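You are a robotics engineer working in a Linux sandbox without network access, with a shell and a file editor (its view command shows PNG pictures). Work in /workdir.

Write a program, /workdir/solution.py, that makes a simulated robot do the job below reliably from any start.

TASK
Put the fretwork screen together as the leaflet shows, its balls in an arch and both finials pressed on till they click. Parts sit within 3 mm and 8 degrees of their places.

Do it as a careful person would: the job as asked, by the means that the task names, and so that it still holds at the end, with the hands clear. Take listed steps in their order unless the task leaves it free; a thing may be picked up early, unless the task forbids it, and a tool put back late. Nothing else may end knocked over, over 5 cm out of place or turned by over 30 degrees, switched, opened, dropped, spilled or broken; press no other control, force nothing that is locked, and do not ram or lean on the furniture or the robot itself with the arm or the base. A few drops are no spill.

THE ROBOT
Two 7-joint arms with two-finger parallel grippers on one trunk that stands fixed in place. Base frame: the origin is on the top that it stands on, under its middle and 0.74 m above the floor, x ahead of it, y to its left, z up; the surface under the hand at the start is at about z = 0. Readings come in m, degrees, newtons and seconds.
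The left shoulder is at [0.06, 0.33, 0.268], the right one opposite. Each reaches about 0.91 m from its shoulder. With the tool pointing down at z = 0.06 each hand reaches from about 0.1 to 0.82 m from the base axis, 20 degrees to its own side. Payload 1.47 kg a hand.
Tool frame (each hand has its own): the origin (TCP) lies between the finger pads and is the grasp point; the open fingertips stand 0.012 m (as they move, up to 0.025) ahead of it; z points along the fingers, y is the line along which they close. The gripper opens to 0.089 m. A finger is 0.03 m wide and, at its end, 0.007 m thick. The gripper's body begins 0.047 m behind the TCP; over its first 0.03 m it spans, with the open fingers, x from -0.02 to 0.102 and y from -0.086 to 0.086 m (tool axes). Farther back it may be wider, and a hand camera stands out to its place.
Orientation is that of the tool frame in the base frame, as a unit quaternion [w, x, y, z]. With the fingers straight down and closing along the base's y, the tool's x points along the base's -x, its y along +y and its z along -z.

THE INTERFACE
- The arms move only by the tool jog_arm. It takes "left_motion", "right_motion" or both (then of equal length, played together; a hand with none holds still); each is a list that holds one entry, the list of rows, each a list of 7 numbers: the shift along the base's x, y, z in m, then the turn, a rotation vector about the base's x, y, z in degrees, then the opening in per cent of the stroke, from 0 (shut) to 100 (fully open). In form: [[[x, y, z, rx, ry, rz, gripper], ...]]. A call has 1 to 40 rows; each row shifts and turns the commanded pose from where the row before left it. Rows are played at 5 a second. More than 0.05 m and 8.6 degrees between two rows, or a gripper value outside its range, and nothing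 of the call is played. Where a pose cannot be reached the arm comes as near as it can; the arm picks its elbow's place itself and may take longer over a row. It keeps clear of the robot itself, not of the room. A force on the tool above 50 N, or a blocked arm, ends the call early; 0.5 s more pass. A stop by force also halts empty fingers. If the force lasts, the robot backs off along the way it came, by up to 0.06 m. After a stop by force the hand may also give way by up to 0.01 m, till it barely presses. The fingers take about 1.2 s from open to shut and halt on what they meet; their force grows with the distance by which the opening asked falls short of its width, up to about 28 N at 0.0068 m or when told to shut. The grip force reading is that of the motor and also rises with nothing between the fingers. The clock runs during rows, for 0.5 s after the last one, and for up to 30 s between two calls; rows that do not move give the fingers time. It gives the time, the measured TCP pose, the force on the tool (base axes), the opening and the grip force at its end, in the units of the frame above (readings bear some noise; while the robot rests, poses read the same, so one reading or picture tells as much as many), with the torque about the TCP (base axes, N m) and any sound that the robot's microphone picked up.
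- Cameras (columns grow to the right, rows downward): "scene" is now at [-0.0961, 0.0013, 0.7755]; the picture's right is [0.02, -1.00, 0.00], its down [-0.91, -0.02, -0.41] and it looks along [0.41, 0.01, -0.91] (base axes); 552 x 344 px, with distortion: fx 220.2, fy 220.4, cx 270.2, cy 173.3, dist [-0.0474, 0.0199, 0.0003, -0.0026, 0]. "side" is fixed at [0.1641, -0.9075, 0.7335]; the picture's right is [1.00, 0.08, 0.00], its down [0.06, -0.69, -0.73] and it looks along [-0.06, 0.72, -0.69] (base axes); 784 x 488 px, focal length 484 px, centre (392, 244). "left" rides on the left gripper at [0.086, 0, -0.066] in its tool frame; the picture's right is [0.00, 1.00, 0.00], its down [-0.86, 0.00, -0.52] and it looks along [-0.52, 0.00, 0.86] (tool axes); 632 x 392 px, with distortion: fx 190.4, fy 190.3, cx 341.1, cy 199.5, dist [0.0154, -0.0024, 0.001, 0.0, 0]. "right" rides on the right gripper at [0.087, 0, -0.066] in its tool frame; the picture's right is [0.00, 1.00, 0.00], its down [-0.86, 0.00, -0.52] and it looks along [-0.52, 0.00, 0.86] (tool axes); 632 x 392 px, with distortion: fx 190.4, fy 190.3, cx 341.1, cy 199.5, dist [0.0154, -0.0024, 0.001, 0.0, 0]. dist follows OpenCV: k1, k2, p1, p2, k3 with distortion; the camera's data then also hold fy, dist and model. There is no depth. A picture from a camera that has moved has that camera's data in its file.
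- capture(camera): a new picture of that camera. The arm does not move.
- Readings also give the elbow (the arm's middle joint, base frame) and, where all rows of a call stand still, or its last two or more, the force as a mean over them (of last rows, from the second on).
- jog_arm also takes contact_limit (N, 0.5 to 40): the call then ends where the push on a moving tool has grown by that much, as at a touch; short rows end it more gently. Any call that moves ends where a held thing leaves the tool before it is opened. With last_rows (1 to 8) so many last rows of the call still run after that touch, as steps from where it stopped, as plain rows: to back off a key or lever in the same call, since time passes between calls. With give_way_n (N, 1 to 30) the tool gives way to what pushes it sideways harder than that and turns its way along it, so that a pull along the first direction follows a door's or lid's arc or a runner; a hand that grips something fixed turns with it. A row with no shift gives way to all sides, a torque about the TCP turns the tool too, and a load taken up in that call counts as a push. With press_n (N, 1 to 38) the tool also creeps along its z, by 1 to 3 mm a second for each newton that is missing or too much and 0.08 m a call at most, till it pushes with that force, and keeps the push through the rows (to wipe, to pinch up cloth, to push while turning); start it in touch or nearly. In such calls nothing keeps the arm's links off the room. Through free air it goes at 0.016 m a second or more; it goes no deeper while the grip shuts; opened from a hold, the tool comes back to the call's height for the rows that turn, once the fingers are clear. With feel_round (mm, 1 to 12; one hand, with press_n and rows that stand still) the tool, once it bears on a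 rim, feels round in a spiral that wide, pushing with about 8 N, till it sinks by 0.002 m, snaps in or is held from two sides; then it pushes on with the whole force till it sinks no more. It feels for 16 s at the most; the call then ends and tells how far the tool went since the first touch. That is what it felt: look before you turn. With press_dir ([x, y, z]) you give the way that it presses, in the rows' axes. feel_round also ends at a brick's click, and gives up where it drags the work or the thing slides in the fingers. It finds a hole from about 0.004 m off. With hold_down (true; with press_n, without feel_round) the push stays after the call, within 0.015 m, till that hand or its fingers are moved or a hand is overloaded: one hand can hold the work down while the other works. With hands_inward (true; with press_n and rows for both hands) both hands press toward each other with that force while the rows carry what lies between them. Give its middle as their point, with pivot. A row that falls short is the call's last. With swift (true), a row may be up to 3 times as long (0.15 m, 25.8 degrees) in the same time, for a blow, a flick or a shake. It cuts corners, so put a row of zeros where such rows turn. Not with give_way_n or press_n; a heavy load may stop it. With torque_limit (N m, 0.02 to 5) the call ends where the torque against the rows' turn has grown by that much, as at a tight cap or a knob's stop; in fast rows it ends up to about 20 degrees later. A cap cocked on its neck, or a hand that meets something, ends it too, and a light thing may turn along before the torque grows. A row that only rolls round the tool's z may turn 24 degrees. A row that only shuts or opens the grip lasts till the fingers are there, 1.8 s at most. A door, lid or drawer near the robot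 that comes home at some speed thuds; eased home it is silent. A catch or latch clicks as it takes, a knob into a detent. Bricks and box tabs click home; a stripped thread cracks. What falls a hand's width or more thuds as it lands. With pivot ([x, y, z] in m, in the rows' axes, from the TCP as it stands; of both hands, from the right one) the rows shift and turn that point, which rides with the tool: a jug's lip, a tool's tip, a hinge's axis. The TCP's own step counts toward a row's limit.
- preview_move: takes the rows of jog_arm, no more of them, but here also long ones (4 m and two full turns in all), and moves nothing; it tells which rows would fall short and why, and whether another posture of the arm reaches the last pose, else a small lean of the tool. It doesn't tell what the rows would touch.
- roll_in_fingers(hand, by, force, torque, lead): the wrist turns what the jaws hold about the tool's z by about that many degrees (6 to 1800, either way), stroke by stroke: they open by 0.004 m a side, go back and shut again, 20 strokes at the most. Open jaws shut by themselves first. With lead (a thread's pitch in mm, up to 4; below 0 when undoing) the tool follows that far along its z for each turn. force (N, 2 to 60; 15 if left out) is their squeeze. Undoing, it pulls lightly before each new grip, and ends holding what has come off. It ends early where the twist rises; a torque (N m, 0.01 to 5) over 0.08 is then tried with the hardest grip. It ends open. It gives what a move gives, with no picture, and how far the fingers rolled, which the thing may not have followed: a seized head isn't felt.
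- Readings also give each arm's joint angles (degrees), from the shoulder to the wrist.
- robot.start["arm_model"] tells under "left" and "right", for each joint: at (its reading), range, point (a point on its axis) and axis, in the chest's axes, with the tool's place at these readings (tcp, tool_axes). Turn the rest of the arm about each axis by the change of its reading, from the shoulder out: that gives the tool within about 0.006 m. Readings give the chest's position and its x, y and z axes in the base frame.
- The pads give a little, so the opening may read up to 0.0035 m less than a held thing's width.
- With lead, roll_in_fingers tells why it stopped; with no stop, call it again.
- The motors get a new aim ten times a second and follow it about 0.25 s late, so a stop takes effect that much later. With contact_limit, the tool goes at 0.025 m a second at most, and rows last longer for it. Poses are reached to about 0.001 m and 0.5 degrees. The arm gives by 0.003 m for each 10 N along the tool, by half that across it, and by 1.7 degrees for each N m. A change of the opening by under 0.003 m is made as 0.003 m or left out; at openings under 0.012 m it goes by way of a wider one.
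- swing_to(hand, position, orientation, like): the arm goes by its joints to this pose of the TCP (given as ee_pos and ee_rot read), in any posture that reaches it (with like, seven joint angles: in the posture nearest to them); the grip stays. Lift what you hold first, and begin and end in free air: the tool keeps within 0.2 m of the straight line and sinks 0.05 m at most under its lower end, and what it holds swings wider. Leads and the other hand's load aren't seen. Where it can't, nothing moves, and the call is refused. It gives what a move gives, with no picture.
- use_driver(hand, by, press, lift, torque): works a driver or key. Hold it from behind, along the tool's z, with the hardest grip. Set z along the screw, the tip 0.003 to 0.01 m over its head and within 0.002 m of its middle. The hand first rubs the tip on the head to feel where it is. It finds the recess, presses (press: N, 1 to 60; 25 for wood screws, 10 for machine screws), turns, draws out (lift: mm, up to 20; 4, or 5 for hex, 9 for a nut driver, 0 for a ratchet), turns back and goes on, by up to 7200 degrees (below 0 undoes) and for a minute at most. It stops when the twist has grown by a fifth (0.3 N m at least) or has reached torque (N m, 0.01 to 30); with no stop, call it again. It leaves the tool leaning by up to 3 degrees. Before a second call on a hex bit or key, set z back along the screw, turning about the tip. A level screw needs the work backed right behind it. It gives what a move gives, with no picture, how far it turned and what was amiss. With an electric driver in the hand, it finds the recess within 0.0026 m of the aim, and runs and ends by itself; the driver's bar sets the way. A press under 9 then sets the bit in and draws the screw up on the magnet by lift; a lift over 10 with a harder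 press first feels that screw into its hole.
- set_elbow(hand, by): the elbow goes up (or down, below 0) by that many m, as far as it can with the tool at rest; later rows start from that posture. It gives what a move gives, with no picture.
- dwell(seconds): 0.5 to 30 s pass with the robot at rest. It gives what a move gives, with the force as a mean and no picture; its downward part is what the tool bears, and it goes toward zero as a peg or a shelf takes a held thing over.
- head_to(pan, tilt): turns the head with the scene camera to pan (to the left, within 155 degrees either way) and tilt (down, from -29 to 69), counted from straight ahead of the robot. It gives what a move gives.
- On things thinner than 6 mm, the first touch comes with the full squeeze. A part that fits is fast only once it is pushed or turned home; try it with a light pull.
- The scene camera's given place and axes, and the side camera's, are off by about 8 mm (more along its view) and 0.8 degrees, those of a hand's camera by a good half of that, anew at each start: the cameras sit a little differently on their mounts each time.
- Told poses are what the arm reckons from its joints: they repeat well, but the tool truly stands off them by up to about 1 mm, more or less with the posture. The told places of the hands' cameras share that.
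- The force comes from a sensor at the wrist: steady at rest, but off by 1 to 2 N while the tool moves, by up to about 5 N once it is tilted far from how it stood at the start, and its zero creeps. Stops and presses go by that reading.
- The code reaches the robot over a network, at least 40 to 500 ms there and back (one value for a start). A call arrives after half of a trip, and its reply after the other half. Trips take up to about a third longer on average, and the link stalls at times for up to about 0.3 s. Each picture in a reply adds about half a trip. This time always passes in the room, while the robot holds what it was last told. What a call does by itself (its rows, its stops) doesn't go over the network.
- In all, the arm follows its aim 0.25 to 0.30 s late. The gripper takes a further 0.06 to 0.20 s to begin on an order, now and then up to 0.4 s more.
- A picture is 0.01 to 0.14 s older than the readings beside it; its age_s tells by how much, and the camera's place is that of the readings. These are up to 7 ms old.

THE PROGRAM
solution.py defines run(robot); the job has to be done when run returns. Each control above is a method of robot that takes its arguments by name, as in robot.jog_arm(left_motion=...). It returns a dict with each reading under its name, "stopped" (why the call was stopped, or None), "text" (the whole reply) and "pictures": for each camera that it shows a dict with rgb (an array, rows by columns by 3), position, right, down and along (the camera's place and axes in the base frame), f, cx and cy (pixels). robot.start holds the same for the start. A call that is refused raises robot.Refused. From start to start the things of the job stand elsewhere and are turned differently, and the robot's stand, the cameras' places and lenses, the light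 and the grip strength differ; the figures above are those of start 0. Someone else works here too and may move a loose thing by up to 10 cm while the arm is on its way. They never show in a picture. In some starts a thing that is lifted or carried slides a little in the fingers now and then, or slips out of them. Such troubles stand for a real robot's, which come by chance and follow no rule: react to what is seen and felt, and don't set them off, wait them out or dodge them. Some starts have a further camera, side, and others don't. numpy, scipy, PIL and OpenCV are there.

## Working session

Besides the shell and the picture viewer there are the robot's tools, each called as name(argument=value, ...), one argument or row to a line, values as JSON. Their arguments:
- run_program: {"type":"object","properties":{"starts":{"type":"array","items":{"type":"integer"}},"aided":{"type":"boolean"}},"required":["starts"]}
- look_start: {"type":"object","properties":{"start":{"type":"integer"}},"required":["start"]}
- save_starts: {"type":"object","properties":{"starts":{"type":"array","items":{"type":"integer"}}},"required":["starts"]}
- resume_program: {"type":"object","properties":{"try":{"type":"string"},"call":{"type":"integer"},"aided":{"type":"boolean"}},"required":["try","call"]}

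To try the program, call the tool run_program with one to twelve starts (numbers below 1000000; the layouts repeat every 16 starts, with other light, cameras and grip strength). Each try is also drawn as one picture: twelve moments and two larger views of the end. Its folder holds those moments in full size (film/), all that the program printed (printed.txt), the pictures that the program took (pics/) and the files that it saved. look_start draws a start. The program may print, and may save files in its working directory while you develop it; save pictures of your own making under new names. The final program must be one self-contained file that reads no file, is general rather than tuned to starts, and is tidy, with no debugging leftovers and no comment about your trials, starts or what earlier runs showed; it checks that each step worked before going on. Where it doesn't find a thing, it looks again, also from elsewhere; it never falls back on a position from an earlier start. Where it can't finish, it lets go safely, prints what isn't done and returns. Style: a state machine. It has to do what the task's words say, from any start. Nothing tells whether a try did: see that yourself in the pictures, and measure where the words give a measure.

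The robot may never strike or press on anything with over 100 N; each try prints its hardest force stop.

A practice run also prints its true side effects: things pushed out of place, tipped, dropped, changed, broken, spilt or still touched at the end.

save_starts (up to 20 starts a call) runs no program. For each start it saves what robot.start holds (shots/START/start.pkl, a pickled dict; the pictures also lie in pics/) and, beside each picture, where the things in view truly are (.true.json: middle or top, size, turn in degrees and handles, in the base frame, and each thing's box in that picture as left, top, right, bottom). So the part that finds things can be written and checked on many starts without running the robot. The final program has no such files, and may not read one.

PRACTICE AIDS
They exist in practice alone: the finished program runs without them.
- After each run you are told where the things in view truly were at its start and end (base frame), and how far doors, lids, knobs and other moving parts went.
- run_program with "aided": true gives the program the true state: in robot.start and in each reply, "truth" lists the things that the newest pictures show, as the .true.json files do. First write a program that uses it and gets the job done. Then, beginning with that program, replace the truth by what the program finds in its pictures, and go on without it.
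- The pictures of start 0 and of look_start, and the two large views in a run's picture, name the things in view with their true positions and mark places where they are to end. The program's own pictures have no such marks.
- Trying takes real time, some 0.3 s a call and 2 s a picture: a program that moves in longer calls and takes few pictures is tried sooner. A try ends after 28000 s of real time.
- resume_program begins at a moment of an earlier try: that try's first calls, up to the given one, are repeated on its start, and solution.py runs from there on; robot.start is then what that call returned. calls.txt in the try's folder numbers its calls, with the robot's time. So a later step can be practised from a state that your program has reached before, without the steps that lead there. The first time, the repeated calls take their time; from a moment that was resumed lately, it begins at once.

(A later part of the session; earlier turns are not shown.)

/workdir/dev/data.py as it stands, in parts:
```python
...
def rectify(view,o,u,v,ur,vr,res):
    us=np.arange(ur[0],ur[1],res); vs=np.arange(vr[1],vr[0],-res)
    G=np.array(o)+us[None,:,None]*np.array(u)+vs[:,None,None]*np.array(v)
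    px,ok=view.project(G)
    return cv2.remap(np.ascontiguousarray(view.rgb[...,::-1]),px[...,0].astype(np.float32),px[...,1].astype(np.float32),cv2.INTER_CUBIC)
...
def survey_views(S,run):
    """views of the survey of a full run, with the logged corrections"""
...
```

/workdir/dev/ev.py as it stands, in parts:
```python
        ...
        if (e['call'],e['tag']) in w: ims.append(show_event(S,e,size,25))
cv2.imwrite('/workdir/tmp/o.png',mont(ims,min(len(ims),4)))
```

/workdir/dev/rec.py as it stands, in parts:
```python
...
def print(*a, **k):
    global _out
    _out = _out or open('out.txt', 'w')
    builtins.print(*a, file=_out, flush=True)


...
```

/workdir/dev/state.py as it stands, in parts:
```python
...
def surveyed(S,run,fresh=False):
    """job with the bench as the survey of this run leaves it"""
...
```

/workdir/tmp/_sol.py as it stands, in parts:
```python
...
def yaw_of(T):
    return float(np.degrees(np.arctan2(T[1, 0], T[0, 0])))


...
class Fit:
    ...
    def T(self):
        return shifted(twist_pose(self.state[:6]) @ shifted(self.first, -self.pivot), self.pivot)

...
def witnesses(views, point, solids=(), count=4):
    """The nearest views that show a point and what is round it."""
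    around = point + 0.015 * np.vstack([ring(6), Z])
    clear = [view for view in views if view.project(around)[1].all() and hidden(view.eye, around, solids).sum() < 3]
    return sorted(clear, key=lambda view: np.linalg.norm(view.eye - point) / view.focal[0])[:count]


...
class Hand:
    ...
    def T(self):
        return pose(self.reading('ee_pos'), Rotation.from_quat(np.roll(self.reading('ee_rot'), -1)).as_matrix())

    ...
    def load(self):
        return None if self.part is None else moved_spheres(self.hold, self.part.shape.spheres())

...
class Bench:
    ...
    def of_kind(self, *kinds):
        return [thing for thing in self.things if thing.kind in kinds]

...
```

```bash
cd /workdir; cat src/30_vision.py src/40_find.py
```

```text
# ----------------------------------------------------------------------------- pictures

def ramp(values, low, high):
    return np.clip((values - low) / (high - low), 0, 1)


def camera_pose(picture):
    axes = np.column_stack([picture['right'], picture['down'], picture['along']])
    return pose(picture['position'], Rotation.from_matrix(axes).as_matrix())


def twist_pose(twist):
    return pose(twist[:3], Rotation.from_rotvec(twist[3:]).as_matrix())


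def hues(rgb):
    """Two colour ratios that do not change with brightness: red to green, green to blue."""
    return -np.diff(np.log(cv2.GaussianBlur(rgb.astype(np.float32), (0, 0), 0.8) + 6), axis=-1)


def sample(image, pixels):
    """Image values at pixel positions, zero outside."""
    flat = pixels.reshape(-1, 2).astype(np.float32)
    padded = np.resize(flat, (len(flat) // 512 + 1, 512, 2))
    values = cv2.remap(image, padded, None, cv2.INTER_LINEAR).reshape((-1,) + image.shape[2:])
    return values[:len(flat)].reshape(pixels.shape[:-1] + image.shape[2:])


class View:
    """A picture with its camera, its colours judged against the table's, and what the robot hides in it."""

    def __init__(self, picture, T, wobble):
        self.rgb, self.T, self.wobble = np.asarray(picture['rgb']), T, np.array(wobble)
        self.focal = np.array([picture['f'], picture.get('fy', picture['f'])])
        self.centre = np.array([picture['cx'], picture['cy']])
        self.lens = picture.get('dist', [0] * 5)
        self.robot = np.full(self.rgb.shape[:2], 9.0, np.float32)
        self.colours, self.masks, self.flows = None, {}, {}

    @property
    def eye(self):
        return self.T[:3, 3]

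    def rigid(self, frame=np.eye(4)):
        """The same picture with its camera taken as exact, and given in another frame."""
        view = copy.copy(self)
        view.T, view.wobble = inverse(frame) @ self.T, np.full(2, 1e-3)
        return view

    def pixels(self, seen):
        """Pixel positions of points given in the camera's frame."""
        x, y = np.moveaxis(seen[..., :2] / np.maximum(seen[..., 2:], 1e-3), -1, 0)
        r2, (k1, k2, p1, p2, k3) = np.minimum(x * x + y * y, 6), self.lens
        gain = 1 + r2 * (k1 + r2 * (k2 + r2 * k3))
        return np.stack([x * gain + 2 * p1 * x * y + p2 * (r2 + 2 * x * x),
                         y * gain + 2 * p2 * x * y + p1 * (r2 + 2 * y * y)], -1) * self.focal + self.centre

    def project(self, points):
        """Pixel positions of points, and whether they are in the picture and not behind the robot."""
        seen = apply(inverse(self.T), points)
        pixels = self.pixels(seen)
        return pixels, self.shows(seen, pixels)

    def shows(self, seen, pixels):
        inside = np.all((pixels > 2) & (pixels < np.array(self.robot.shape[::-1]) - 3), -1) & (seen[..., 2] > 0.02)
        column, row = np.moveaxis(np.rint(pixels * inside[..., None]).astype(int), -1, 0)
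        return inside & (self.robot[row, column] > np.linalg.norm(seen, axis=-1) - 0.002)

    def hide(self, spheres):
        """Note what lies behind the spheres."""
        centres = apply(inverse(self.T), spheres[:, :3])
        ranges = np.linalg.norm(centres, axis=1)
        for i in np.argsort(-ranges):
            if centres[i, 2] > spheres[i, 3] * 1.1 + 0.1 * ranges[i]:
                radius = spheres[i, 3] / np.sqrt(1 - (spheres[i, 3] / ranges[i]) ** 2)
                rim = self.pixels(apply(axis_pose(centres[i], centres[i]), radius * ring(12)))
                cv2.fillConvexPoly(self.robot, np.rint(np.clip(rim, -3000, 3000)).astype(np.int32), float(ranges[i]))
        self.robot = cv2.erode(self.robot, np.ones((3, 3), np.uint8))

    def table_colour(self):
        """The commonest light colour on the table before the robot, and on how many pixels that rests."""
        pixels, shown = self.project(np.stack(np.meshgrid(np.arange(0, 0.5, 0.008), np.arange(-0.5, 0.5, 0.008), [0]), -1))
        rgb = sample(cv2.GaussianBlur(self.rgb.astype(np.float32), (0, 0), 1.5), pixels[shown])
        rgb = rgb[rgb.max(1, initial=0) < 235]
        if len(rgb) < 100:
            return np.zeros(2), 0
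        ratios = -np.diff(np.log(rgb[rgb.mean(1) > 0.6 * np.percentile(rgb.mean(1), 80)] + 6))
        white = np.percentile(ratios, 30, axis=0)
        for _ in range(4):
            alike = np.linalg.norm((ratios - white) / [0.04, 0.08], axis=1) < 1
            white = np.median(ratios[alike], 0) if alike.any() else white
        return white, int(alike.sum())

    def balance(self, white):
        """Sort the picture's colours, given the table's."""
        redder, yellower = np.moveaxis(hues(self.rgb) - white.astype(np.float32), -1, 0)
        wall = ramp(yellower - 2 * redder, 0.14, 0.24) * ramp(yellower, 0.2, 0.3)
        red = ramp(redder, 0.22, 0.34)
        glaring = ramp(cv2.blur(self.rgb.max(-1).astype(np.float32), (3, 3)), 215, 240) * ramp(yellower, 0.02, 0.09)
        tinted, rest = np.maximum(ramp(redder + 0.3 * yellower, 0.08, 0.15), glaring), (1 - red) * (1 - wall)
        self.masks = {'red': red, 'wall': wall, 'pale': tinted * rest, 'plain': (1 - tinted) * rest}
        rgb = self.rgb * np.exp([-white[0], 0, white[1]]) / np.percentile(self.rgb[..., 1], 80)
        self.colours = cv2.GaussianBlur((rgb @ np.array([[0.33, 1.4, 0], [0.34, -1.4, 1.0], [0.33, 0, -1.0]])).astype(np.float32), (0, 0), 0.6)

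    def flow(self, blur):
        """The direction of the edges round each pixel as a doubled angle, of length 1 at clear edges."""
        if blur not in self.flows:
            dx, dy = (cv2.Sobel(self.colours, cv2.CV_32F, *order, scale=0.125) for order in ((1, 0), (0, 1)))
            xx, xy, yy = ((a * b).sum(-1) for a, b in ((dx, dx), (dx, dy), (dy, dy)))
            flow = np.dstack([xx - yy, 2 * xy]) / (cv2.GaussianBlur(xx + yy, (0, 0), 1.0) + 0.025 ** 2)[..., None]
            self.flows[blur] = cv2.GaussianBlur(np.clip(flow, -1.2, 1.2), (0, 0), blur)
        return self.flows[blur]

    def edges(self, shape, T, solids=()):
        """The visible edge points of a shape at a pose in the camera's frame, with their pixels and normals."""
        eye = inverse(T)[:3, 3]
        points, normals, kinds = shape.outline(eye)
        seen, planes = apply(T, points), normals @ T[:3, :3].T
        pixels = self.pixels(seen)
        keep = self.shows(seen, pixels)
        if len(solids):
            keep &= ~hidden(self.eye, apply(self.T, seen), solids)
        return seen[keep], pixels[keep], unit(planes[keep, :2]), kinds[keep]

    def match(self, colour, pixels, normals, kinds, reach):
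        """How far along its normal the picture has each edge, in pixels, and how clear it is there."""
        offsets = np.arange(-np.ceil(reach.max()) - 2, np.ceil(reach.max()) + 2.1, 0.5)
        places = pixels[:, None] + offsets[:, None] * normals[:, None]
        colours, own = sample(self.colours, places), sample(self.masks[colour], places)
        change = colours[:, 5:-3] - colours[:, 3:-5]
        within, beyond, offsets = own[:, :-8], own[:, 8:], offsets[4:-4]
        gate = np.select([kinds[:, None] == HOLE, kinds[:, None] == SHARP],
                         [np.where(change[..., 0] > 0, 1.0, 0.15), 0.1 + 0.6 * within * beyond],
                         (0.15 + 0.85 * within) * (1 - 0.4 * beyond))
        strength = np.linalg.norm(change, axis=-1)
        peaks = (strength[:, 1:-1] >= strength[:, :-2]) & (strength[:, 1:-1] > strength[:, 2:])
        merit = peaks * (np.sqrt(strength) * gate * np.exp(-0.7 * (offsets / reach[:, None]) ** 2)
                         * (np.abs(offsets) <= reach[:, None]))[:, 1:-1]
        rows, best = np.arange(len(pixels)), merit.argmax(1) + 1
        before, peak, after = (strength[rows, best + i] for i in (-1, 0, 1))
        shift = np.clip(0.25 * (before - after) / np.minimum(before - 2 * peak + after, -1e-6), -0.5, 0.5)
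        return offsets[best] + shift, (merit.max(1) > 0) * ramp(peak, 0.015, 0.06) * np.minimum(1.6 * gate[rows, best], 1)


def hidden(eye, points, solids):
    """Which points one of the solids hides from the eye."""
    blocked = np.zeros(len(points), bool)
    if len(points):
        low, high = np.minimum(points.min(0), eye), np.maximum(points.max(0), eye)
        ends = points + 0.003 * unit(eye - points)
        for solid in solids:
            if np.all(low < solid.high) and np.all(high > solid.low):
                start, half = (eye - solid.T[:3, 3]) @ solid.T[:3, :3], solid.half + 0.9 * solid.radius
                way = (ends - eye) @ solid.T[:3, :3] + 1e-12
                a, b = (-half - start) / way, (half - start) / way
                blocked |= np.maximum(np.minimum(a, b).max(1), 0) < np.minimum(np.maximum(a, b).min(1), 1)
    return blocked


class Fit:
    """The pose at which a shape's edges best meet those in some views.

    spread: how far the pose may be off, three shifts in mm and three turns in degrees about the pivot.
    mount: the same for a camera mount that all the views share.  Each view may also wobble on its own."""

    def __init__(self, shape, T, views, spread, reach=0.004, solids=(), pivot=None, mount=(1e-3,) * 6):
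        self.shape, self.views, self.solids, self.first = shape, views, solids, T
        self.pivot = apply(T, shape.middle) if pivot is None else pivot
        scale = np.repeat([1e-3, np.pi / 180], 3)
        spreads = np.concatenate([spread * scale, mount * scale] + [np.repeat(v.wobble, 3) * scale for v in views])
        self.state = np.zeros(len(spreads))
        for share in (1, 1, 0.6, 0.4, 0.25, 0.1, 0.1):
            self.solve(reach * share, spreads)
        self.mount = twist_pose(self.state[6:12])
        self.judge()

    @property
    def T(self):
        return shifted(twist_pose(self.state[:6]) @ shifted(self.first, -self.pivot), self.pivot)

    def camera(self, i):
        return self.views[i].T @ twist_pose(self.state[6:12] + self.state[12 + 6 * i:18 + 6 * i])

    def edges(self, i):
        return self.views[i].edges(self.shape, inverse(self.camera(i)) @ self.T, self.solids)

    def solve(self, reach, spreads):
        matches = []
        for i, view in enumerate(self.views):
            seen, pixels, normals, kinds = self.edges(i)
            if len(seen) > 3:
                gain = view.focal[0] / seen[:, 2]
                span = np.clip(reach * gain, 2, 16)
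                offsets, trust = view.match(self.shape.colour, pixels, normals, kinds, span)
                pull = gain[:, None] * np.column_stack([normals, -(normals * seen[:, :2]).sum(1) / seen[:, 2]])
                camera, J = self.camera(i), np.zeros((len(seen), len(spreads)))
                J[:, :3] = pull @ camera[:3, :3].T
                J[:, 3:6] = np.cross(apply(camera, seen) - self.pivot - self.state[:3], J[:, :3])
                J[:, 6:12] = J[:, 12 + 6 * i:18 + 6 * i] = -np.hstack([pull, np.cross(seen, pull)])
                matches.append((J * spreads, offsets, trust, span))
        if matches:
            J, offsets, trust, span = (np.concatenate(column) for column in zip(*matches))
            step = np.zeros(len(spreads))
            for width in (1.0, 0.5, 0.3, 0.25):
                weights = trust / (1 + ((offsets - J @ step) / (width * span)) ** 2) ** 2
                step = np.linalg.solve(J.T * weights @ J + np.eye(len(step)), J.T * weights @ offsets - self.state / spreads)
            self.state += step * spreads

    def judge(self):
        """seen: how many edge points show; quality: their share that the pictures bear out."""
        self.seen, borne = 0, 0.0
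        for i, view in enumerate(self.views):
            _, pixels, normals, kinds = self.edges(i)
            pixels, normals, kinds = (a[kinds != SHARP] for a in (pixels, normals, kinds))
            if len(pixels) > 3:
                offsets, trust = view.match(self.shape.colour, pixels, normals, kinds, np.full(len(pixels), 2.0))
                aligned = ramp((sample(view.flow(0.6), pixels + offsets[:, None] * normals) * doubled(normals)).sum(1), 0.1, 0.5)
                self.seen += len(pixels)
                borne += (trust * aligned * ramp(np.abs(offsets), 1.5, 0.7)).sum()
        self.quality = borne / max(self.seen, 20)


def doubled(normals):
    x, y = np.moveaxis(normals, -1, 0)
    return np.stack([x * x - y * y, 2 * x * y], -1)


# ----------------------------------------------------------------------------- finding things

def lattice(*ranges):
    """Points on a grid; each range is (first, last, step) or one number."""
    return np.stack(np.meshgrid(*(np.arange(*r) if np.ndim(r) else [r] for r in ranges), indexing='ij'), -1)


def colour_votes(views, colour, points, solids=()):
    """How many views show the colour at each point, and how many show the point at all."""
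    votes, counts = np.zeros((2,) + points.shape[:-1])
    for view in views:
        pixels, shown = view.project(points)
        if len(solids):
            shown &= ~hidden(view.eye, points.reshape(-1, 3), solids).reshape(shown.shape)
        votes += shown * sample(view.masks[colour], pixels)
        counts += shown
    return votes, counts


def colour_map(views, colour, points, solids=()):
    """1 where the views agree on the colour, -1 where they agree on another, 0 where none sees."""
    votes, counts = colour_votes(views, colour, points, solids)
    return ((2 * votes - counts) / np.maximum(counts, 1)).astype(np.float32)


def table_edges(views):
    """The far, left and right edge, each as a pose whose x points off the table, and whether it is a wall."""
    best = (-np.inf, None)
    for tilt in range(-5, 6):
        total, edges = 0, []
        for yaw, width in ((0, 0.45), (90, 0.25), (-90, 0.25)):
            frame = flat_pose(0.25, 0, 0, yaw + tilt)
            points = apply(frame, lattice((0.1, 1.0, 0.004), (-width, width, 0.015), 0)[:, :, 0])
            (wall, counts), (floor, _) = (colour_votes(views, colour, points) for colour in ('wall', 'pale'))
            table = np.cumsum(((counts - 3 * wall - 2 * floor) / np.maximum(counts, 1)).mean(1) - 0.01)
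            i = int(table.argmax())
            total += 2 * table[i] - table[max(i - 8, 0)] - table[min(i + 8, len(table) - 1)]
            edges.append(frame @ pose(X * (0.102 + 0.004 * i)))
        best = max(best, (total, edges), key=lambda item: item[0])
    beyond = lattice((0.03, 0.15, 0.01), (-0.4, 0.4, 0.015), 0)
    return [(edge, colour_votes(views, 'pale', apply(edge, beyond))[0].sum()
             <= 0.25 * colour_votes(views, 'wall', apply(edge, beyond))[0].sum()) for edge in best[1]]


def plank_poses(views, colour, half, count, solids=(), near=(0.3, 0), radius=0.9):
    """Likely places of a flat box of a colour, the best first; half: half its length and width, its height."""
    step, reach = 0.005, np.linalg.norm(half[:2]) + 0.02
    span = radius + reach
    points = lattice((max(near[0] - span, -0.15), min(near[0] + span, 0.7), step),
                     (max(near[1] - span, -0.9), min(near[1] + span, 0.9), step), half[2])[:, :, 0]
    seen = colour_map(views, colour, points, solids)
    patch = lattice((-reach, reach, step), (-reach, reach, step), 0)[:, :, 0]
    yaws, scores = np.arange(0, 180, 3), []
    for yaw in yaws:
        beyond = (np.abs(patch @ turn(Z * yaw)) - half)[..., :2].max(-1)
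        inside, round_it = beyond < 0, (beyond > 0.003) & (beyond < 0.016)
        scores.append(cv2.filter2D(seen, -1, (inside / inside.sum() - 0.6 * round_it / round_it.sum()).astype(np.float32),
                                   borderType=cv2.BORDER_CONSTANT))
    best, turns, poses = np.max(scores, 0), np.argmax(scores, 0), []
    best[np.linalg.norm(points[..., :2] - near[:2], axis=-1) > radius] = -2
    for _ in range(count):
        cell = np.unravel_index(best.argmax(), best.shape)
        T = flat_pose(*points[cell][:2], 0, yaws[turns[cell]])
        poses.append((float(best[cell]), T))
        best[np.all(np.abs(apply(inverse(T), points))[..., :2] < np.add(half[:2], 0.015), -1)] = -2
    return poses


def leaflet_pose(views, near=(0.46, 0), span=(0.16, 0.6), step=0.008):
    """The leaflet leans back on the far half of the table: a plain page against the wall."""
    page, best = SHAPES['leaflet'], (-np.inf, None)
    up = lattice((-1, 1.01, 0.2), 1, 0).reshape(-1, 3)
    sides = lattice((-1, 1.1, 2), (-0.9, 0.95, 0.2), 0).reshape(-1, 3)
    rim, out = np.vstack([up, sides, -up]) * page.high, np.vstack([up * Y, sides * X, -up * Y])
    places = lattice(*((at - by, at + by, step) for at, by in zip(near, span)),
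                     page.high[1] * np.sin(np.radians(LEAFLET_SLOPE))).reshape(-1, 1, 3)
    for yaw in np.arange(-15, 16, 375 * step):
        R, scores = turn(Z * (yaw - 90)) @ turn(X * LEAFLET_SLOPE), 0
        for view in views:
            (inner, shown), (outer, _) = (view.project(places + (rim + s * step * out) @ R.T) for s in (-1, 1))
            contrast = sample(view.masks['plain'], inner) - sample(view.masks['plain'], outer)
            edge = (sample(view.flow(1.2), (inner + outer) / 2) * doubled(unit(outer - inner))).sum(-1)
            scores = scores + (shown * (contrast + edge)).mean(1)
        best = max(best, (scores.max(), pose(places[scores.argmax(), 0], R)), key=lambda item: item[0])
    return best[1]


def witnesses(views, point, solids=(), count=4):
    """The nearest views that show a point and what is round it."""
    around = point + 0.015 * np.vstack([ring(6), Z])
    clear = [view for view in views if view.project(around)[1].all() and hidden(view.eye, around, solids).sum() < 3]
    return sorted(clear, key=lambda view: np.linalg.norm(view.eye - point) / view.focal[0])[:count]


def sightings(views, shape, axes, places, solids=()):
    """How clearly the views show a shape's outline with its middle at each place and along each axis."""
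    scores = np.zeros((len(places), len(axes)))
    tiles = np.floor(places[:, :2] / 0.04) @ [1, 1000]
    for tile in np.unique(tiles):
        members = tiles == tile
        middle = places[members].mean(0)
        chosen = witnesses(views, middle, solids)
        for view in chosen:
            shifts = (view.project(places[members])[0] - view.project(middle)[0])[:, None]
            flow = view.flow(1.0 if np.linalg.norm(view.eye - middle) > 0.22 else 2.0)
            for i, axis in enumerate(axes):
                _, pixels, normals, kinds = view.edges(shape, inverse(view.T) @ shape.centred(middle, axis))
                pixels, normals = pixels[kinds == SMOOTH][::2], normals[kinds == SMOOTH][::2]
                if len(pixels) > 5:
                    edge = (sample(flow, pixels + shifts) * doubled(normals)).sum(-1)
                    inside = sample(view.masks[shape.colour], pixels - 2.5 * normals + shifts)
                    scores[members, i] += (edge * (0.3 + 0.7 * inside)).mean(1) / (len(chosen) + 0.3)
    return scores


def peaks(places, scores, apart, least, count):
    """Indices of the best scores whose places lie apart."""
    scores, found = scores.copy(), []
    while len(found) < count and len(scores) and scores.max() > least:
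        found.append(int(scores.argmax()))
        scores[np.linalg.norm((places - places[found[-1]])[:, :2], axis=1) < apart] = -np.inf
    return found


def dome(step):
    """Directions from straight up to level, some degrees apart."""
    return np.vstack([np.cos(tilt) * Z + np.sin(tilt) * ring(max(1, int(360 / step * np.sin(tilt))))
                      for tilt in np.radians(np.arange(0, 91, step))])


def hole_axis(views, centre, axes):
    """Along which of the axes a ball's bore runs, and how plainly its dark mouth shows."""
    frames = np.array([axis_pose(centre, axis)[:3, :3] for axis in axes])
    darkness, weight = np.zeros((2, len(axes)))
    for view, end in itertools.product(views, (1, -1)):
        light = np.log(np.maximum(view.colours[..., 0], 0.02))
        mouth, rim = (sample(light, view.project(centre + (radius * ring(10) + end * height * Z) @ np.swapaxes(frames, 1, 2))[0])
                      for radius, height in ((0.004, 0.016), (0.0105, 0.014)))
        facing = ramp((unit(view.eye - centre - 0.016 * end * axes) * end * axes).sum(1), 0.25, 0.7)
        darkness += facing * np.clip(np.percentile(rim, 30, axis=1) - mouth.mean(1), -0.2, 0.6)
        weight += facing
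    plainness = darkness / (weight + 0.5)
    return axes[plainness.argmax()], float(plainness.max())


def upright_places(views, places, count, solids=()):
    """At which of the places something red stands upright."""
    for heights in ((0.09,), (0.04, 0.07, 0.1, 0.125, 0.15)):
        votes, counts = colour_votes(views, 'red', places[:, None] + np.outer(heights, Z), solids)
        scores = votes.sum(1) / (counts.sum(1) + 0.5 * len(heights))
        places, scores = places[scores > 0.3], scores[scores > 0.3]
    tops = [(np.linalg.norm(places - places[i], axis=1) < 0.025) & (scores > 0.85 * scores[i]) for i in peaks(places, scores, 0.04, 0.55, count)]
    return np.array([places[top].mean(0) for top in tops])
```

```bash
cd /workdir; cat src/10_arm.py
```

```text
# ----------------------------------------------------------------------------- the arms

STROKE = 0.0887
PALM = 0.047
UPPER_ARM = np.array([0.0525, 0, 0.293])
FOREARM = np.array([-0.0775, 0, 0.3425])
WRIST = np.array([-0.076, 0, 0.247])
HALF_TURN = np.diag([-1.0, -1.0, 1.0])
LINKS = [   # of the right arm, each in its joint's frame; the left arm is its mirror image
    np.vstack([(0, 0, -0.283, 0.08), beads([(0, 0, -0.25), (0, 0, -0.04)], 0.051, 0.03), beads([(0, -0.012, 0), (0, 0.03, 0)], 0.053)]),
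    np.vstack([beads([(0, 0.086, 0), (0, 0.086, 0.105), (0, 0, 0.105)], 0.052), beads([(0, 0, 0.14), (0, 0, 0.22)], 0.048)]),
    beads([(0, 0, 0.25), (0.0525, -0.03, 0.293), (0.0525, 0.03, 0.293)], 0.05),
    beads([(0, -0.086, 0), (-0.0775, -0.078, 0.085), (-0.0775, 0, 0.085), (-0.0775, 0, 0.17)], 0.047),
    beads([(0, 0, -0.15), (0, -0.05, -0.07), (0, -0.05, 0), (0, 0.03, 0)], 0.042),
    beads([(-0.035, 0.005, 0), (-0.076, 0, 0), (-0.076, 0, 0.085)], 0.043)]
MAST = [rod((0, 0, -0.1), (0, 0, 0.02), 0.056), rod((0, 0, 0), (0, 0, 0.11), 0.036),
        slab((-0.1, -0.028, 0.09), (0.076, 0.028, 0.135)), rod((0, 0, 0.12), (-0.05, 0, 0.72), 0.03),
        Solid(pose((-0.08, 0, 0.8)), radius=0.11)]


def finger_reach(gap):
    """How far the fingertips stand ahead of the TCP: they swing on links as they close."""
    return float(np.sqrt(0.055 ** 2 - (0.0355 - (STROKE - gap) / 2) ** 2) - 0.030)


def gripper_spheres(gap):
    """The gripper in the tool frame, with a margin that grows away from the fingertips."""
    tip, spheres = finger_reach(gap), []
    knuckle = [np.interp(gap, (0, 0.036, 0.053, STROKE), v) for v in ((0.044, 0.06, 0.067, 0.078), (-0.042, -0.047, -0.052, -0.067))]
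    for s in (-1, 1):
        spheres += [(x, s * (gap / 2 + 0.0035), tip - back, 0.004)
                    for x in (-0.0115, -0.004, 0.004, 0.0115) for back in (0.0035, 0.011, 0.019, 0.028, 0.038)]
        spheres += [(x, s * (gap / 2 + 0.007), tip - back, 0.007) for x in (-0.004, 0.004) for back in (0.017, 0.027, 0.037)]
        spheres += [(0, s * y, z, 0.013) for y, z in np.linspace((gap / 2 + 0.011, tip - 0.047), knuckle, 4)]
        spheres += [(x, s * y, -0.06, 0.016) for x in (-0.012, 0.012) for y in (0.012, 0.037)]
        spheres += [(0, s * 0.026, -0.082, 0.033), (0, s * 0.018, -0.108, 0.041), (0, s * 0.012, -0.14, 0.044),
                    (-0.044, s * 0.016, -0.094, 0.024), (-0.044, s * 0.016, -0.114, 0.024)]
    return np.array(spheres + [(0.092, 0, -0.078, 0.025), (0.068, 0, -0.098, 0.014), (0.05, 0, -0.11, 0.014)])


def axis_turns(axis, radians):
    c, s = np.cos(radians), np.sin(radians)
    o, i = np.zeros_like(c), np.ones_like(c)
    rows = [c, o, s, o, i, o, -s, o, c] if axis == 'y' else [c, -s, o, s, c, o, o, o, i]
    return np.stack(rows, -1).reshape(np.shape(radians) + (3, 3))


class Arm:
    """Kinematics and shape of one arm.  Postures are rows of seven joint angles."""

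    def __init__(self, side, start):
        model = start['arm_model'][side]
        self.shoulder = np.array(start['chest position']) + model['point'][0]
        self.limits = np.array(model['range'], float)
        self.mirror = -1 if side == 'left' else 1
        self.signs = np.array([self.mirror, 1] * 3 + [self.mirror])
        self.links = [spheres * [1, self.mirror, 1, 1] for spheres in LINKS]
        self.link_of = np.concatenate([np.full(len(s), i) for i, s in enumerate(self.links)])

    def frames(self, postures):
        """Origins and axes of the six links and the tool."""
        q = np.radians(np.atleast_2d(postures) * self.signs)
        axes = list(itertools.accumulate((axis_turns('zy'[i % 2], q[:, i]) for i in range(7)), np.matmul))
        shoulder = np.broadcast_to(self.shoulder, (len(q), 3))
        elbow = shoulder + axes[2] @ UPPER_ARM
        wrist = elbow + axes[3] @ FOREARM
        origins = [shoulder, shoulder, shoulder, elbow, wrist, wrist, wrist + axes[5] @ WRIST]
        return np.stack(origins, 1), np.stack(axes[:6] + [axes[6] @ HALF_TURN], 1)

    def tool(self, posture):
        origins, axes = self.frames(posture)
        return pose(origins[0, 6], axes[0, 6])

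    def slack(self, postures):
        return np.minimum(postures - self.limits[:, 0], self.limits[:, 1] - postures).min(-1)

    def droop(self, postures):
        """How far the elbow is below the heights at which a swing ends in the posture asked for."""
        return np.maximum(self.shoulder[2] + 0.22 - self.frames(postures)[0][:, 3, 2], 0)

    def postures(self, T):
        """All postures that reach a pose, in closed form for a grid of last-joint angles."""
        q7 = np.radians(np.arange(-170, 171, 2.5))
        R6 = T[:3, :3] @ HALF_TURN @ axis_turns('z', -q7)
        wrist = T[:3, 3] - self.shoulder - R6 @ WRIST
        upper, fore, found = np.linalg.norm(UPPER_ARM), np.linalg.norm(FOREARM), []
        with np.errstate(invalid='ignore'):
            q4 = (np.arccos(((wrist ** 2).sum(1) - upper ** 2 - fore ** 2) / (2 * upper * fore))
                  + np.arcsin(UPPER_ARM[0] / upper) - np.arcsin(FOREARM[0] / fore))
            seen6 = np.einsum('nji,nj->ni', R6, wrist)
            spread = np.arccos((axis_turns('y', -q4) @ UPPER_ARM + FOREARM)[:, 2] / np.hypot(seen6[:, 0], seen6[:, 2]))
        for bend, s in itertools.product((1, -1), repeat=2):
            q6 = np.arctan2(-seen6[:, 0], seen6[:, 2]) + bend * spread
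            R5 = R6 @ axis_turns('y', -q6)
            seen5 = np.einsum('nji,nj->ni', R5, wrist)
            q5 = np.arctan2(seen5[:, 1], -seen5[:, 0])
            R3 = R5 @ axis_turns('z', -q5) @ axis_turns('y', -q4)
            found.append(np.column_stack([np.arctan2(s * R3[:, 1, 2], s * R3[:, 0, 2]), s * np.arccos(np.clip(R3[:, 2, 2], -1, 1)),
                                          np.arctan2(s * R3[:, 2, 1], -s * R3[:, 2, 0]), q4, q5, q6, q7]))
        q = (np.degrees(np.vstack(found)) * self.signs - self.limits[:, 0]) % 360 + self.limits[:, 0]
        return q[self.slack(q) > 3]

    def follow(self, postures, line):
        """Postures along a line of poses when the joints move as little as they can, as in a jog.

        Returns (starts, poses, 7), with NaN where the line is lost."""
        q, path = np.array(np.atleast_2d(postures), float), []
        for T in line:
            for _ in range(3):
                origins, axes = self.frames(q)
                pivots = np.stack([axes[:, i, :, 1 if i % 2 else 2] for i in range(7)], 1) * self.signs[:, None]
                J = np.concatenate([np.cross(pivots, origins[:, 6:] - origins), pivots], 2)
                miss = np.hstack([T[:3, 3] - origins[:, 6], 0.5 * np.cross(axes[:, 6], T[:3, :3], axis=-2).sum(-1)])
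                step = J @ np.linalg.solve(np.swapaxes(J, 1, 2) @ J + 1e-6 * np.eye(6), miss[..., None])
                q = q + np.degrees(np.clip(step[..., 0], -0.2, 0.2))
            path.append(np.where(np.abs(miss).max(1, keepdims=True) < 1e-3, q, np.nan))
        return np.stack(path, 1)

    def spheres(self, postures, tool):
        origins, axes = self.frames(postures)
        groups = self.links + [tool]
        centres = [origins[:, None, i] + s[:, :3] @ np.swapaxes(axes[:, i], 1, 2) for i, s in enumerate(groups)]
        return np.concatenate(centres, 1), np.concatenate([s[:, 3] for s in groups])

    def own_gap(self, centres, radii):
        """Least gap between links of this arm that can meet."""
        link = np.r_[self.link_of, np.full(len(radii) - len(self.link_of), 6)]
        clear_of_wrist = np.arange(len(radii)) >= len(self.link_of) - 1
        pairs = ((link == 0, link >= 3), ((link == 1) | (link == 2), link >= 5), (link == 3, clear_of_wrist))
        return np.min([sphere_gap(centres[:, a], radii[a], centres[:, b], radii[b]) for a, b in pairs], 0)


class Space:
    """Where one arm may go, given its tool's shape, the obstacles and the other arm.

    bend: the side to which the wrist has to stay bent, since a swing with a load cannot take it across."""
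    LINK_MARGIN = 0.006
    TRAVEL_MARGIN = 0.012
    WEIGHTS = np.array([1.0, 1.0, 1.0, 1.0, 0.7, 0.7, 0.5])

    def __init__(self, arm, tool, solids, other, bend):
        self.arm, self.tool, self.solids, self.other, self.bend = arm, tool, solids, other, bend
        self.random = np.random.default_rng(0)

    def tool_gaps(self, poses):
        poses = np.asarray(poses)
        centres = self.tool[:, :3] @ np.swapaxes(poses[:, :3, :3], 1, 2) + poses[:, None, :3, 3]
        columns = [rod(self.arm.shoulder * [1, s, 0], self.arm.shoulder * [1, s, 1], 0.049) for s in (-1, 1)]
        return clearance(centres, self.tool[:, 3], self.solids + columns)

    def gaps(self, postures, with_tool=True):
        """Clearance of each posture; that of the tool from the room may be left out."""
        centres, radii = self.arm.spheres(postures, self.tool)
        moving = slice(len(self.arm.links[0]), len(radii) if with_tool else len(self.arm.link_of))
        grown = radii + self.LINK_MARGIN * (np.arange(len(radii)) < len(self.arm.link_of))
        gaps = np.minimum(clearance(centres[:, moving], grown[moving], self.solids), self.arm.own_gap(centres, radii) - self.LINK_MARGIN)
        if self.bend:
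            gaps = np.minimum(gaps, 0.002 * (self.bend * np.atleast_2d(postures)[:, 5] - 22))
        low, high = centres.min((0, 1)) - 0.16, centres.max((0, 1)) + 0.16
        near = self.other[np.all((self.other[:, :3] > low) & (self.other[:, :3] < high), 1)]
        if len(near):
            gaps = np.minimum(gaps, sphere_gap(centres, grown, near[:, :3], near[:, 3]) - self.LINK_MARGIN)
        return gaps

    def effort(self, a, b):
        return np.linalg.norm((a - b) * self.WEIGHTS, axis=-1)

    def line_gap(self, posture, poses, with_tool=True):
        """Clearance of a jog through the poses; below zero too if a joint would run out."""
        path = self.arm.follow(posture, line_through(poses))[0]
        if not np.all(self.arm.slack(path) > 1):
            return -1.0
        return float(self.gaps(path, with_tool).min())

    def postures_for(self, poses, near):
        """Postures for the first pose from which a jog leads through the others, and their costs."""
        line = line_through(poses[::-1], 0.025, 10)
        ends = self.arm.postures(line[0])
        if len(ends):
            gaps = self.gaps(ends, False)
            ends = ends[gaps > 0]
            ends = ends[np.argsort(self.strain(ends, gaps[gaps > 0]) + self.effort(ends, near))[:60:4]]
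        if len(ends):
            paths = self.arm.follow(ends, line)
            paths = paths[np.all(self.arm.slack(paths) > 3, 1)]
            if len(paths):
                flat = paths.reshape(-1, 7)
                gaps = self.gaps(flat, False)
                strain = np.where(gaps > 0, self.strain(flat, gaps), np.inf).reshape(len(paths), -1).max(1)
                costs = strain + self.effort(paths[:, -1], near)
                return [(costs[i], paths[i, -1]) for i in np.argsort(costs) if np.isfinite(costs[i])]
        return []

    def strain(self, postures, gaps):
        """What speaks against a posture, in degrees of joint travel that it is worth to avoid it."""
        if not len(postures):
            return np.zeros(0)
        return (6000 * np.maximum(0.025 - gaps, 0) + 4 * np.maximum(15 - self.arm.slack(postures), 0)
                + 1500 * self.arm.droop(postures) + 4 * np.maximum(45 - postures[:, 3], 0))

    def swing_is_clear(self, a, b, ends):
        """Whether the joints can go straight from a to b; margins shrink towards the route's ends."""
        path = np.linspace(a, b, int(np.abs(b - a).sum() / 5) + 3)
        for postures in (path[2::5], path):
            need = np.min([gap - 0.001 + 0.0004 * self.effort(postures, end) for end, gap in ends], 0)
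            if np.any(self.gaps(postures) < np.minimum(need, self.TRAVEL_MARGIN)):
                return False
        return True

    def route(self, start, goal):
        """Postures to swing through, found on a roadmap that is checked only where it is used."""
        nodes = np.array([start, goal], float)
        ends = list(zip(nodes, self.gaps(nodes)))
        verdicts = {}
        for spread in (0, 12, 25, 45, 70):
            if spread:
                more = start + self.random.uniform(0, 1, (80, 1)) * (goal - start) + self.random.normal(0, spread, (80, 7))
                more = more[(self.arm.slack(more) > 4) & (self.arm.droop(more) == 0)]
                nodes = np.vstack([nodes, more[self.gaps(more) > self.TRAVEL_MARGIN]]) if len(more) else nodes
            costs = self.effort(nodes[:, None], nodes[None]) + 25
            for (i, j), clear in verdicts.items():
                costs[i, j] = costs[j, i] = costs[i, j] * clear
            for _ in range(60):
                reach, before = dijkstra(costs, indices=0, return_predecessors=True)
                if not np.isfinite(reach[1]):
                    break
                way = [1]
                while way[0]:
                    way.insert(0, before[way[0]])
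                for i, j in zip(way, way[1:]):
                    if (i, j) not in verdicts:
                        verdicts[i, j] = verdicts[j, i] = self.swing_is_clear(nodes[i], nodes[j], ends)
                    if not verdicts[i, j]:
                        costs[i, j] = costs[j, i] = 0
                        break
                else:
                    return [q for i, j in zip(way, way[1:]) for q in self.gentle_steps(nodes[i], nodes[j])]
        return None

    def gentle_steps(self, a, b):
        """Split a swing till the tool stays near the straight line and a load turns little, as the controller demands."""
        track, axes = (frames[:, 6] for frames in self.arm.frames(np.linspace(a, b, 12)))
        stray = np.linalg.norm(track - np.linspace(track[0], track[-1], 12), axis=1).max()
        twist = np.linalg.norm(turn_between(axes[:-1], axes[1:]), axis=1).sum() if self.bend else 0
        if stray < 0.14 and twist < 120 and track[:, 2].min() > min(track[0, 2], track[-1, 2]) - 0.035:
            return [b]
        return self.gentle_steps(a, (a + b) / 2) + self.gentle_steps((a + b) / 2, b)
```

```bash
cd /workdir; cat dev/data.py dev/state.py dev/sub.py; ls runs | tr '\n' ' '; du -sh runs; df -h /workdir | tail -1
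```

```text
from viz import *
import glob
def replay(S,run):
    """-> body, head view, {side:[views]}, truth list"""
    log=loadlog(run); bench=S.Bench(); b=S.Body(Fake(log),bench); views={'left':[],'right':[],'scene':[]}; truth={}
    for c in ('scene','left','right'): b.view(c,b.robot.start['pictures'][c])
    for n,kw,r in log:
        if n=='note' or isinstance(r,str): continue
        for t in r.get('truth',[]) or []:
            truth[(t['name'],tuple(np.round(t['centre'],2)))]=t
        if n=='start': continue
        if n=='capture':
            c=kw['camera']; pic=unpack(r)['pictures'][c]
            if c=='scene': views[c].append(b.view(c,pic))
            else:
                h=b.hands[c=='right']; b.robot.capture=lambda camera:{'pictures':{camera:pic}}; views[c].append(h.look())
        else: b.readings.update(r)
    return b,views,list(truth.values())
def runs(pat): return sorted(glob.glob('/workdir/runs/'+pat),key=lambda s:int(s.split('start')[-1])%16)
def coarse_rail(S,head):
    rails=[T for _,T in S.plank_poses([head],'red',S.SHAPES['top rail'].high,2)]
    return max(rails,key=lambda T:S.colour_map([head],'pale',S.apply(T,S.lattice((-.1,.1,.01),(-.03,.031,.06),.01))).mean())
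def calibrate(S,h,views,rail,n=4):
    shape=S.SHAPES['bottom rail']; vs=views[:n]
    for v in views: v.T=v.told; v.wobble=np.array((3,.3))
    T=S.plank_poses(vs,'red',shape.high,1,near=rail[:3,3],radius=.032)[0][1]
    f=S.Fit(shape,T,vs,(8,8,.3,.1,.1,3),reach=.012,mount=(5,5,5,.6,.6,.6))
    for v in vs: v.T=v.told@f.mount; v.wobble=np.array((.5,.1))
    g=S.Fit(shape,f.T,vs,(8,8,.3,.1,.1,3),reach=.004,mount=(5,5,5,.6,.6,.6))
    h.correction=f.mount@g.mount
    for v in views: v.T=v.told@h.correction; v.wobble=np.array((.6,.1))
    return g
def prepared(S,run):
    b,views,truth=replay(S,run); rail=coarse_rail(S,views['scene'][0]); fits={}
    for h in b.hands: fits[h.side]=calibrate(S,h,views[h.side],rail)
    return b,views,truth,fits
def rectify(view,o,u,v,ur,vr,res):
    us=np.arange(ur[0],ur[1],res); vs=np.arange(vr[1],vr[0],-res)
    G=np.array(o)+us[None,:,None]*np.array(u)+vs[:,None,None]*np.array(v)
    px,ok=view.project(G)
    return cv2.remap(np.ascontiguousarray(view.rgb[...,::-1]),px[...,0].astype(np.float32),px[...,1].astype(np.float32),cv2.INTER_CUBIC)
def gridded(im,ur,vr,res,grid=0.005):
    im=(255*(im/max(np.percentile(im,99),1)).clip(0,1)**0.7).astype(np.uint8); ov=im.copy()
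    for k in range(-100,100):
        t=k*grid; r=int(round((vr[1]-t)/res)); c=int(round((t-ur[0])/res))
        cv2.line(ov,(0,r),(9999,r),(255,0,0),1); cv2.line(ov,(c,0),(c,9999),(255,0,0),1)
        if k%2==0: cv2.putText(im,'%g'%round(t*1000,1),(0,r),0,.35,(255,255,255))
    return cv2.addWeighted(im,.8,ov,.2,0)
def events(S,run,calls=None):
    """yields dicts for each note('fit',...) with the last view"""
    log=loadlog(run); bench=S.Bench(); b=S.Body(Fake(log),bench); view=None; n=0; truth=[]; early={'left':[],'right':[]}
    for c in ('scene','left','right'): b.view(c,b.robot.start['pictures'][c])
    has=any(x[0]=='note' and x[1][0]=='correction' for x in log) and int(run.split('/')[-1][:3])>20
    for name,kw,r in log[1:]:
        if name=='note':
            if kw[0]=='correction' and has: b.hands[kw[1]=='right'].correction=kw[2]
            if kw[0]=='fit' and (calls is None or n in calls):
                if callable(view): view=view()
                yield dict(tag=kw[1],kind=kw[2],T=kw[3],extra=kw[4:],view=view,call=n,truth=truth,body=b,hand=h)
            continue
        n+=1
        if isinstance(r,str): continue
        if name=='capture':
            c=kw['camera']; truth=r.get('truth',[])
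            if has and calls is not None and n not in calls and n>40: continue
            if c=='scene': head=b.view(c,unpack(r)['pictures'][c]); continue
            h=b.hands[c=='right']; pic=unpack(r)['pictures'][c]; b.robot.capture=lambda camera,pic=pic:{'pictures':{camera:pic}}; view=h.look()
            if not has:
                early[c].append(view)
                if len(early[c])==4: calibrate(S,h,early[c],coarse_rail(S,head))
        else: b.readings.update(r)
def show_event(S,e,size=330,margin=20,T=None):
    v=e['view']; _,px,n,k=v.edges(S.SHAPES[e['kind']],S.inverse(v.T)@(e['T'] if T is None else T))
    im=overlay(v,[(px,k)],size,margin); cv2.putText(im,'%d %s'%(e['call'],e['tag']),(2,12),0,.45,(255,255,255)); return im
def true_of(S,e):
    m=S.apply(e['T'],S.SHAPES[e['kind']].middle)
    ts=[t for t in e['truth'] if e['kind'] in t['name']]
    return min(ts,key=lambda t:np.linalg.norm(m-t['centre'])) if ts else None
def survey_views(S,run):
    """views of the survey of a full run, with the logged corrections"""
    log=loadlog(run); bench=S.Bench(); b=S.Body(Fake(log),bench); views=[]; truth={}
    for c in ('scene','left','right'): b.view(c,b.robot.start['pictures'][c])
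    for x in log:
        if x[0]=='note' and x[1][0]=='correction': b.hands[x[1][1]=='right'].correction=x[1][2]; b.hands[x[1][1]=='right'].wobble=(.6,.1)
    for t in b.robot.start.get('truth',[]): truth[(t['name'],tuple(np.round(t['centre'],2)))]=t
    for n,kw,r in log[1:]:
        if n=='note':
            if kw[0] in('fit','surveyed'): break
            continue
        if isinstance(r,str): continue
        for t in r.get('truth',[]) or []: truth[(t['name'],tuple(np.round(t['centre'],2)))]=t
        if n=='capture':
            c=kw['camera']; pic=unpack(r)['pictures'][c]
            if c=='scene': head=b.view(c,pic)
            else:
                h=b.hands[c=='right']; b.robot.capture=lambda camera:{'pictures':{camera:pic}}; views.append(h.look())
        else: b.readings.update(r)
    return b,head,views,list(truth.values())
from data import *
import os,io,contextlib
def surveyed(S,run,fresh=False):
    """job with the bench as the survey of this run leaves it"""
    d='/workdir/runs/'+run; log=loadlog(d); cache='/workdir/tmp/sv_%s.pkl'%run
    class R(Fake):
        def note(s,*a): pass
    job=S.Job(R(log)); B=job.bench
    if fresh or not os.path.exists(cache):
        b,head,views,truth=survey_views(S,d); rail=coarse_rail(S,head)
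        f=S.Fit(S.SHAPES['bottom rail'],S.plank_poses(views[:4],'red',S.SHAPES['bottom rail'].high,1,near=rail[:3,3],radius=.032)[0][1],views[:4],(8,8,.3,.1,.1,3),.012)
        T=f.T@S.flat_pose(0,0,0,180*(f.T[1,0]<0)); B.put('bottom rail',T); B.put('jig',T); B.edges=[(e,w,.025) for e,w in S.table_edges([head])]
        B.put('leaflet',S.leaflet_pose([head])); B.put('leaflet',S.leaflet_pose(views,B.of_kind('leaflet')[0].T[:2,3],(.045,.04),.003))
        with contextlib.redirect_stdout(io.StringIO()): B.review(views)
        pickle.dump(([(t.kind,t.T) for t in B.things],B.edges),open(cache,'wb')); job.views=views
    things,B.edges=pickle.load(open(cache,'rb')); B.things=[S.Thing(*t) for t in things]; B.surveyed=True
    for h in job.body.hands: h.rail=B.rail.T
    return job
def build_up(S,job,step):
    B=job.bench
    for seat in B.seats:
        if seat.step<step:
            p=B.loose(seat.kind)[0]; p.T=B.rail.T@seat.place; p.seat=seat; seat.part=p; seat.home=True
def sub(f,a,b):
    f=f if '/' in f else __import__('glob').glob('/workdir/src/%s*'%f)[0]
    s=open(f).read(); assert s.count(a)==1,(f,a[:70],s.count(a)); open(f,'w').write(s.replace(a,b))
def between(f,a,z,b):
    """replace from a up to (not including) z"""
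    f=f if '/' in f else __import__('glob').glob('/workdir/src/%s*'%f)[0]
    s=open(f).read(); assert s.count(a)==1,(f,a[:70],s.count(a)); i=s.index(a); j=s.index(z,i+len(a)) if z else len(s); open(f,'w').write(s[:i]+b+s[j:])
002_start0 003_start0 004_start15 006_start5 007_start15 008_start5 008_start7 009_start0 009_start1 009_start2 009_start21 009_start23 009_start3 009_start4 009_start6 010_start0 010_start6 011_start2 011_start9 012_start1 012_start10 012_start14 012_start9 013_start14 014_start14 015_start14 016_start14 017_start14 018_start0 018_start3 018_start5 018_start8 019_start0 019_start3 019_start5 019_start8 020_start0 021_start0 022_start0 022_start1 022_start2 022_start3 022_start4 022_start6 022_start7 022_start9 023_start1 023_start2 1.9G	runs
/dev/vda        252G  3.7G   78G   5% /
```

```bash
cd /workdir/dev; cat > pegs.py <<'E'
from state import *
import sys
S=build.load() if 'build' in globals() else __import__('build').load()
ims=[]
for run in sys.argv[1:]:
    b,head,views,truth=survey_views(S,'/workdir/runs/'+run)
    t=[t for t in truth if 'board' in t['name']]
    if not t: print(run,'no board',[x['name'] for x in truth]); continue
    t=t[0]; print(run,t)
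    job=surveyed(S,run); B=job.bench; T=B.of_kind('board')[0].T; print(T[:3,3].round(3),S.yaw_of(T))
    vs=S.witnesses(views,T[:3,3]+.02*S.Z,(),2)
    row=[]
    for v in vs:
        im=rectify(v,T[:3,3]+.017*S.Z,T[:3,0],T[:3,1],(-.14,.14),(-.08,.08),.0006)
        im=(255*(im/max(np.percentile(im,99),1)).clip(0,1)**2.0).astype(np.uint8)
        for k in range(-12,13,2):
            cv2.putText(im,str(k),(int((k/100+.14)/.0006)-4,10),0,.35,(255,0,0))
        for k in range(-6,7,2):
            cv2.putText(im,str(k),(0,int((.08-k/100)/.0006)+4),0,.35,(255,0,0))
        row.append(im)
    ims.append(np.hstack(row))
cv2.imwrite('/workdir/tmp/o.png',np.vstack(ims))
E
python3 pegs.py 022_start9 022_start0 022_start1 022_start2
```

```text
022_start9 {'name': 'peg board', 'centre': [0.23, -0.46, 0.011], 'size': [0.26, 0.14, 0.022], 'yaw': -90.0, 'tilt': 0, 'foot_top_z': [0.0, 0.022]}
[ 0.231 -0.46  -0.   ] 90.39413936787231
022_start0 {'name': 'peg board', 'centre': [0.23, -0.36, 0.011], 'size': [0.26, 0.14, 0.022], 'yaw': -90.0, 'tilt': 0, 'foot_top_z': [0.0, 0.022]}
[ 0.23 -0.36 -0.  ] 90.29591669099663
022_start1 {'name': 'peg board', 'centre': [0.23, -0.41, 0.011], 'size': [0.26, 0.14, 0.022], 'yaw': -90.0, 'tilt': 0, 'foot_top_z': [0.0, 0.022]}
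[ 0.23 -0.41 -0.  ] 90.22035109852276
022_start2 {'name': 'peg board', 'centre': [0.23, -0.51, 0.011], 'size': [0.26, 0.14, 0.022], 'yaw': -90.0, 'tilt': 0, 'foot_top_z': [0.0, 0.022]}
[ 0.23 -0.51 -0.  ] 90.0055078049191
```

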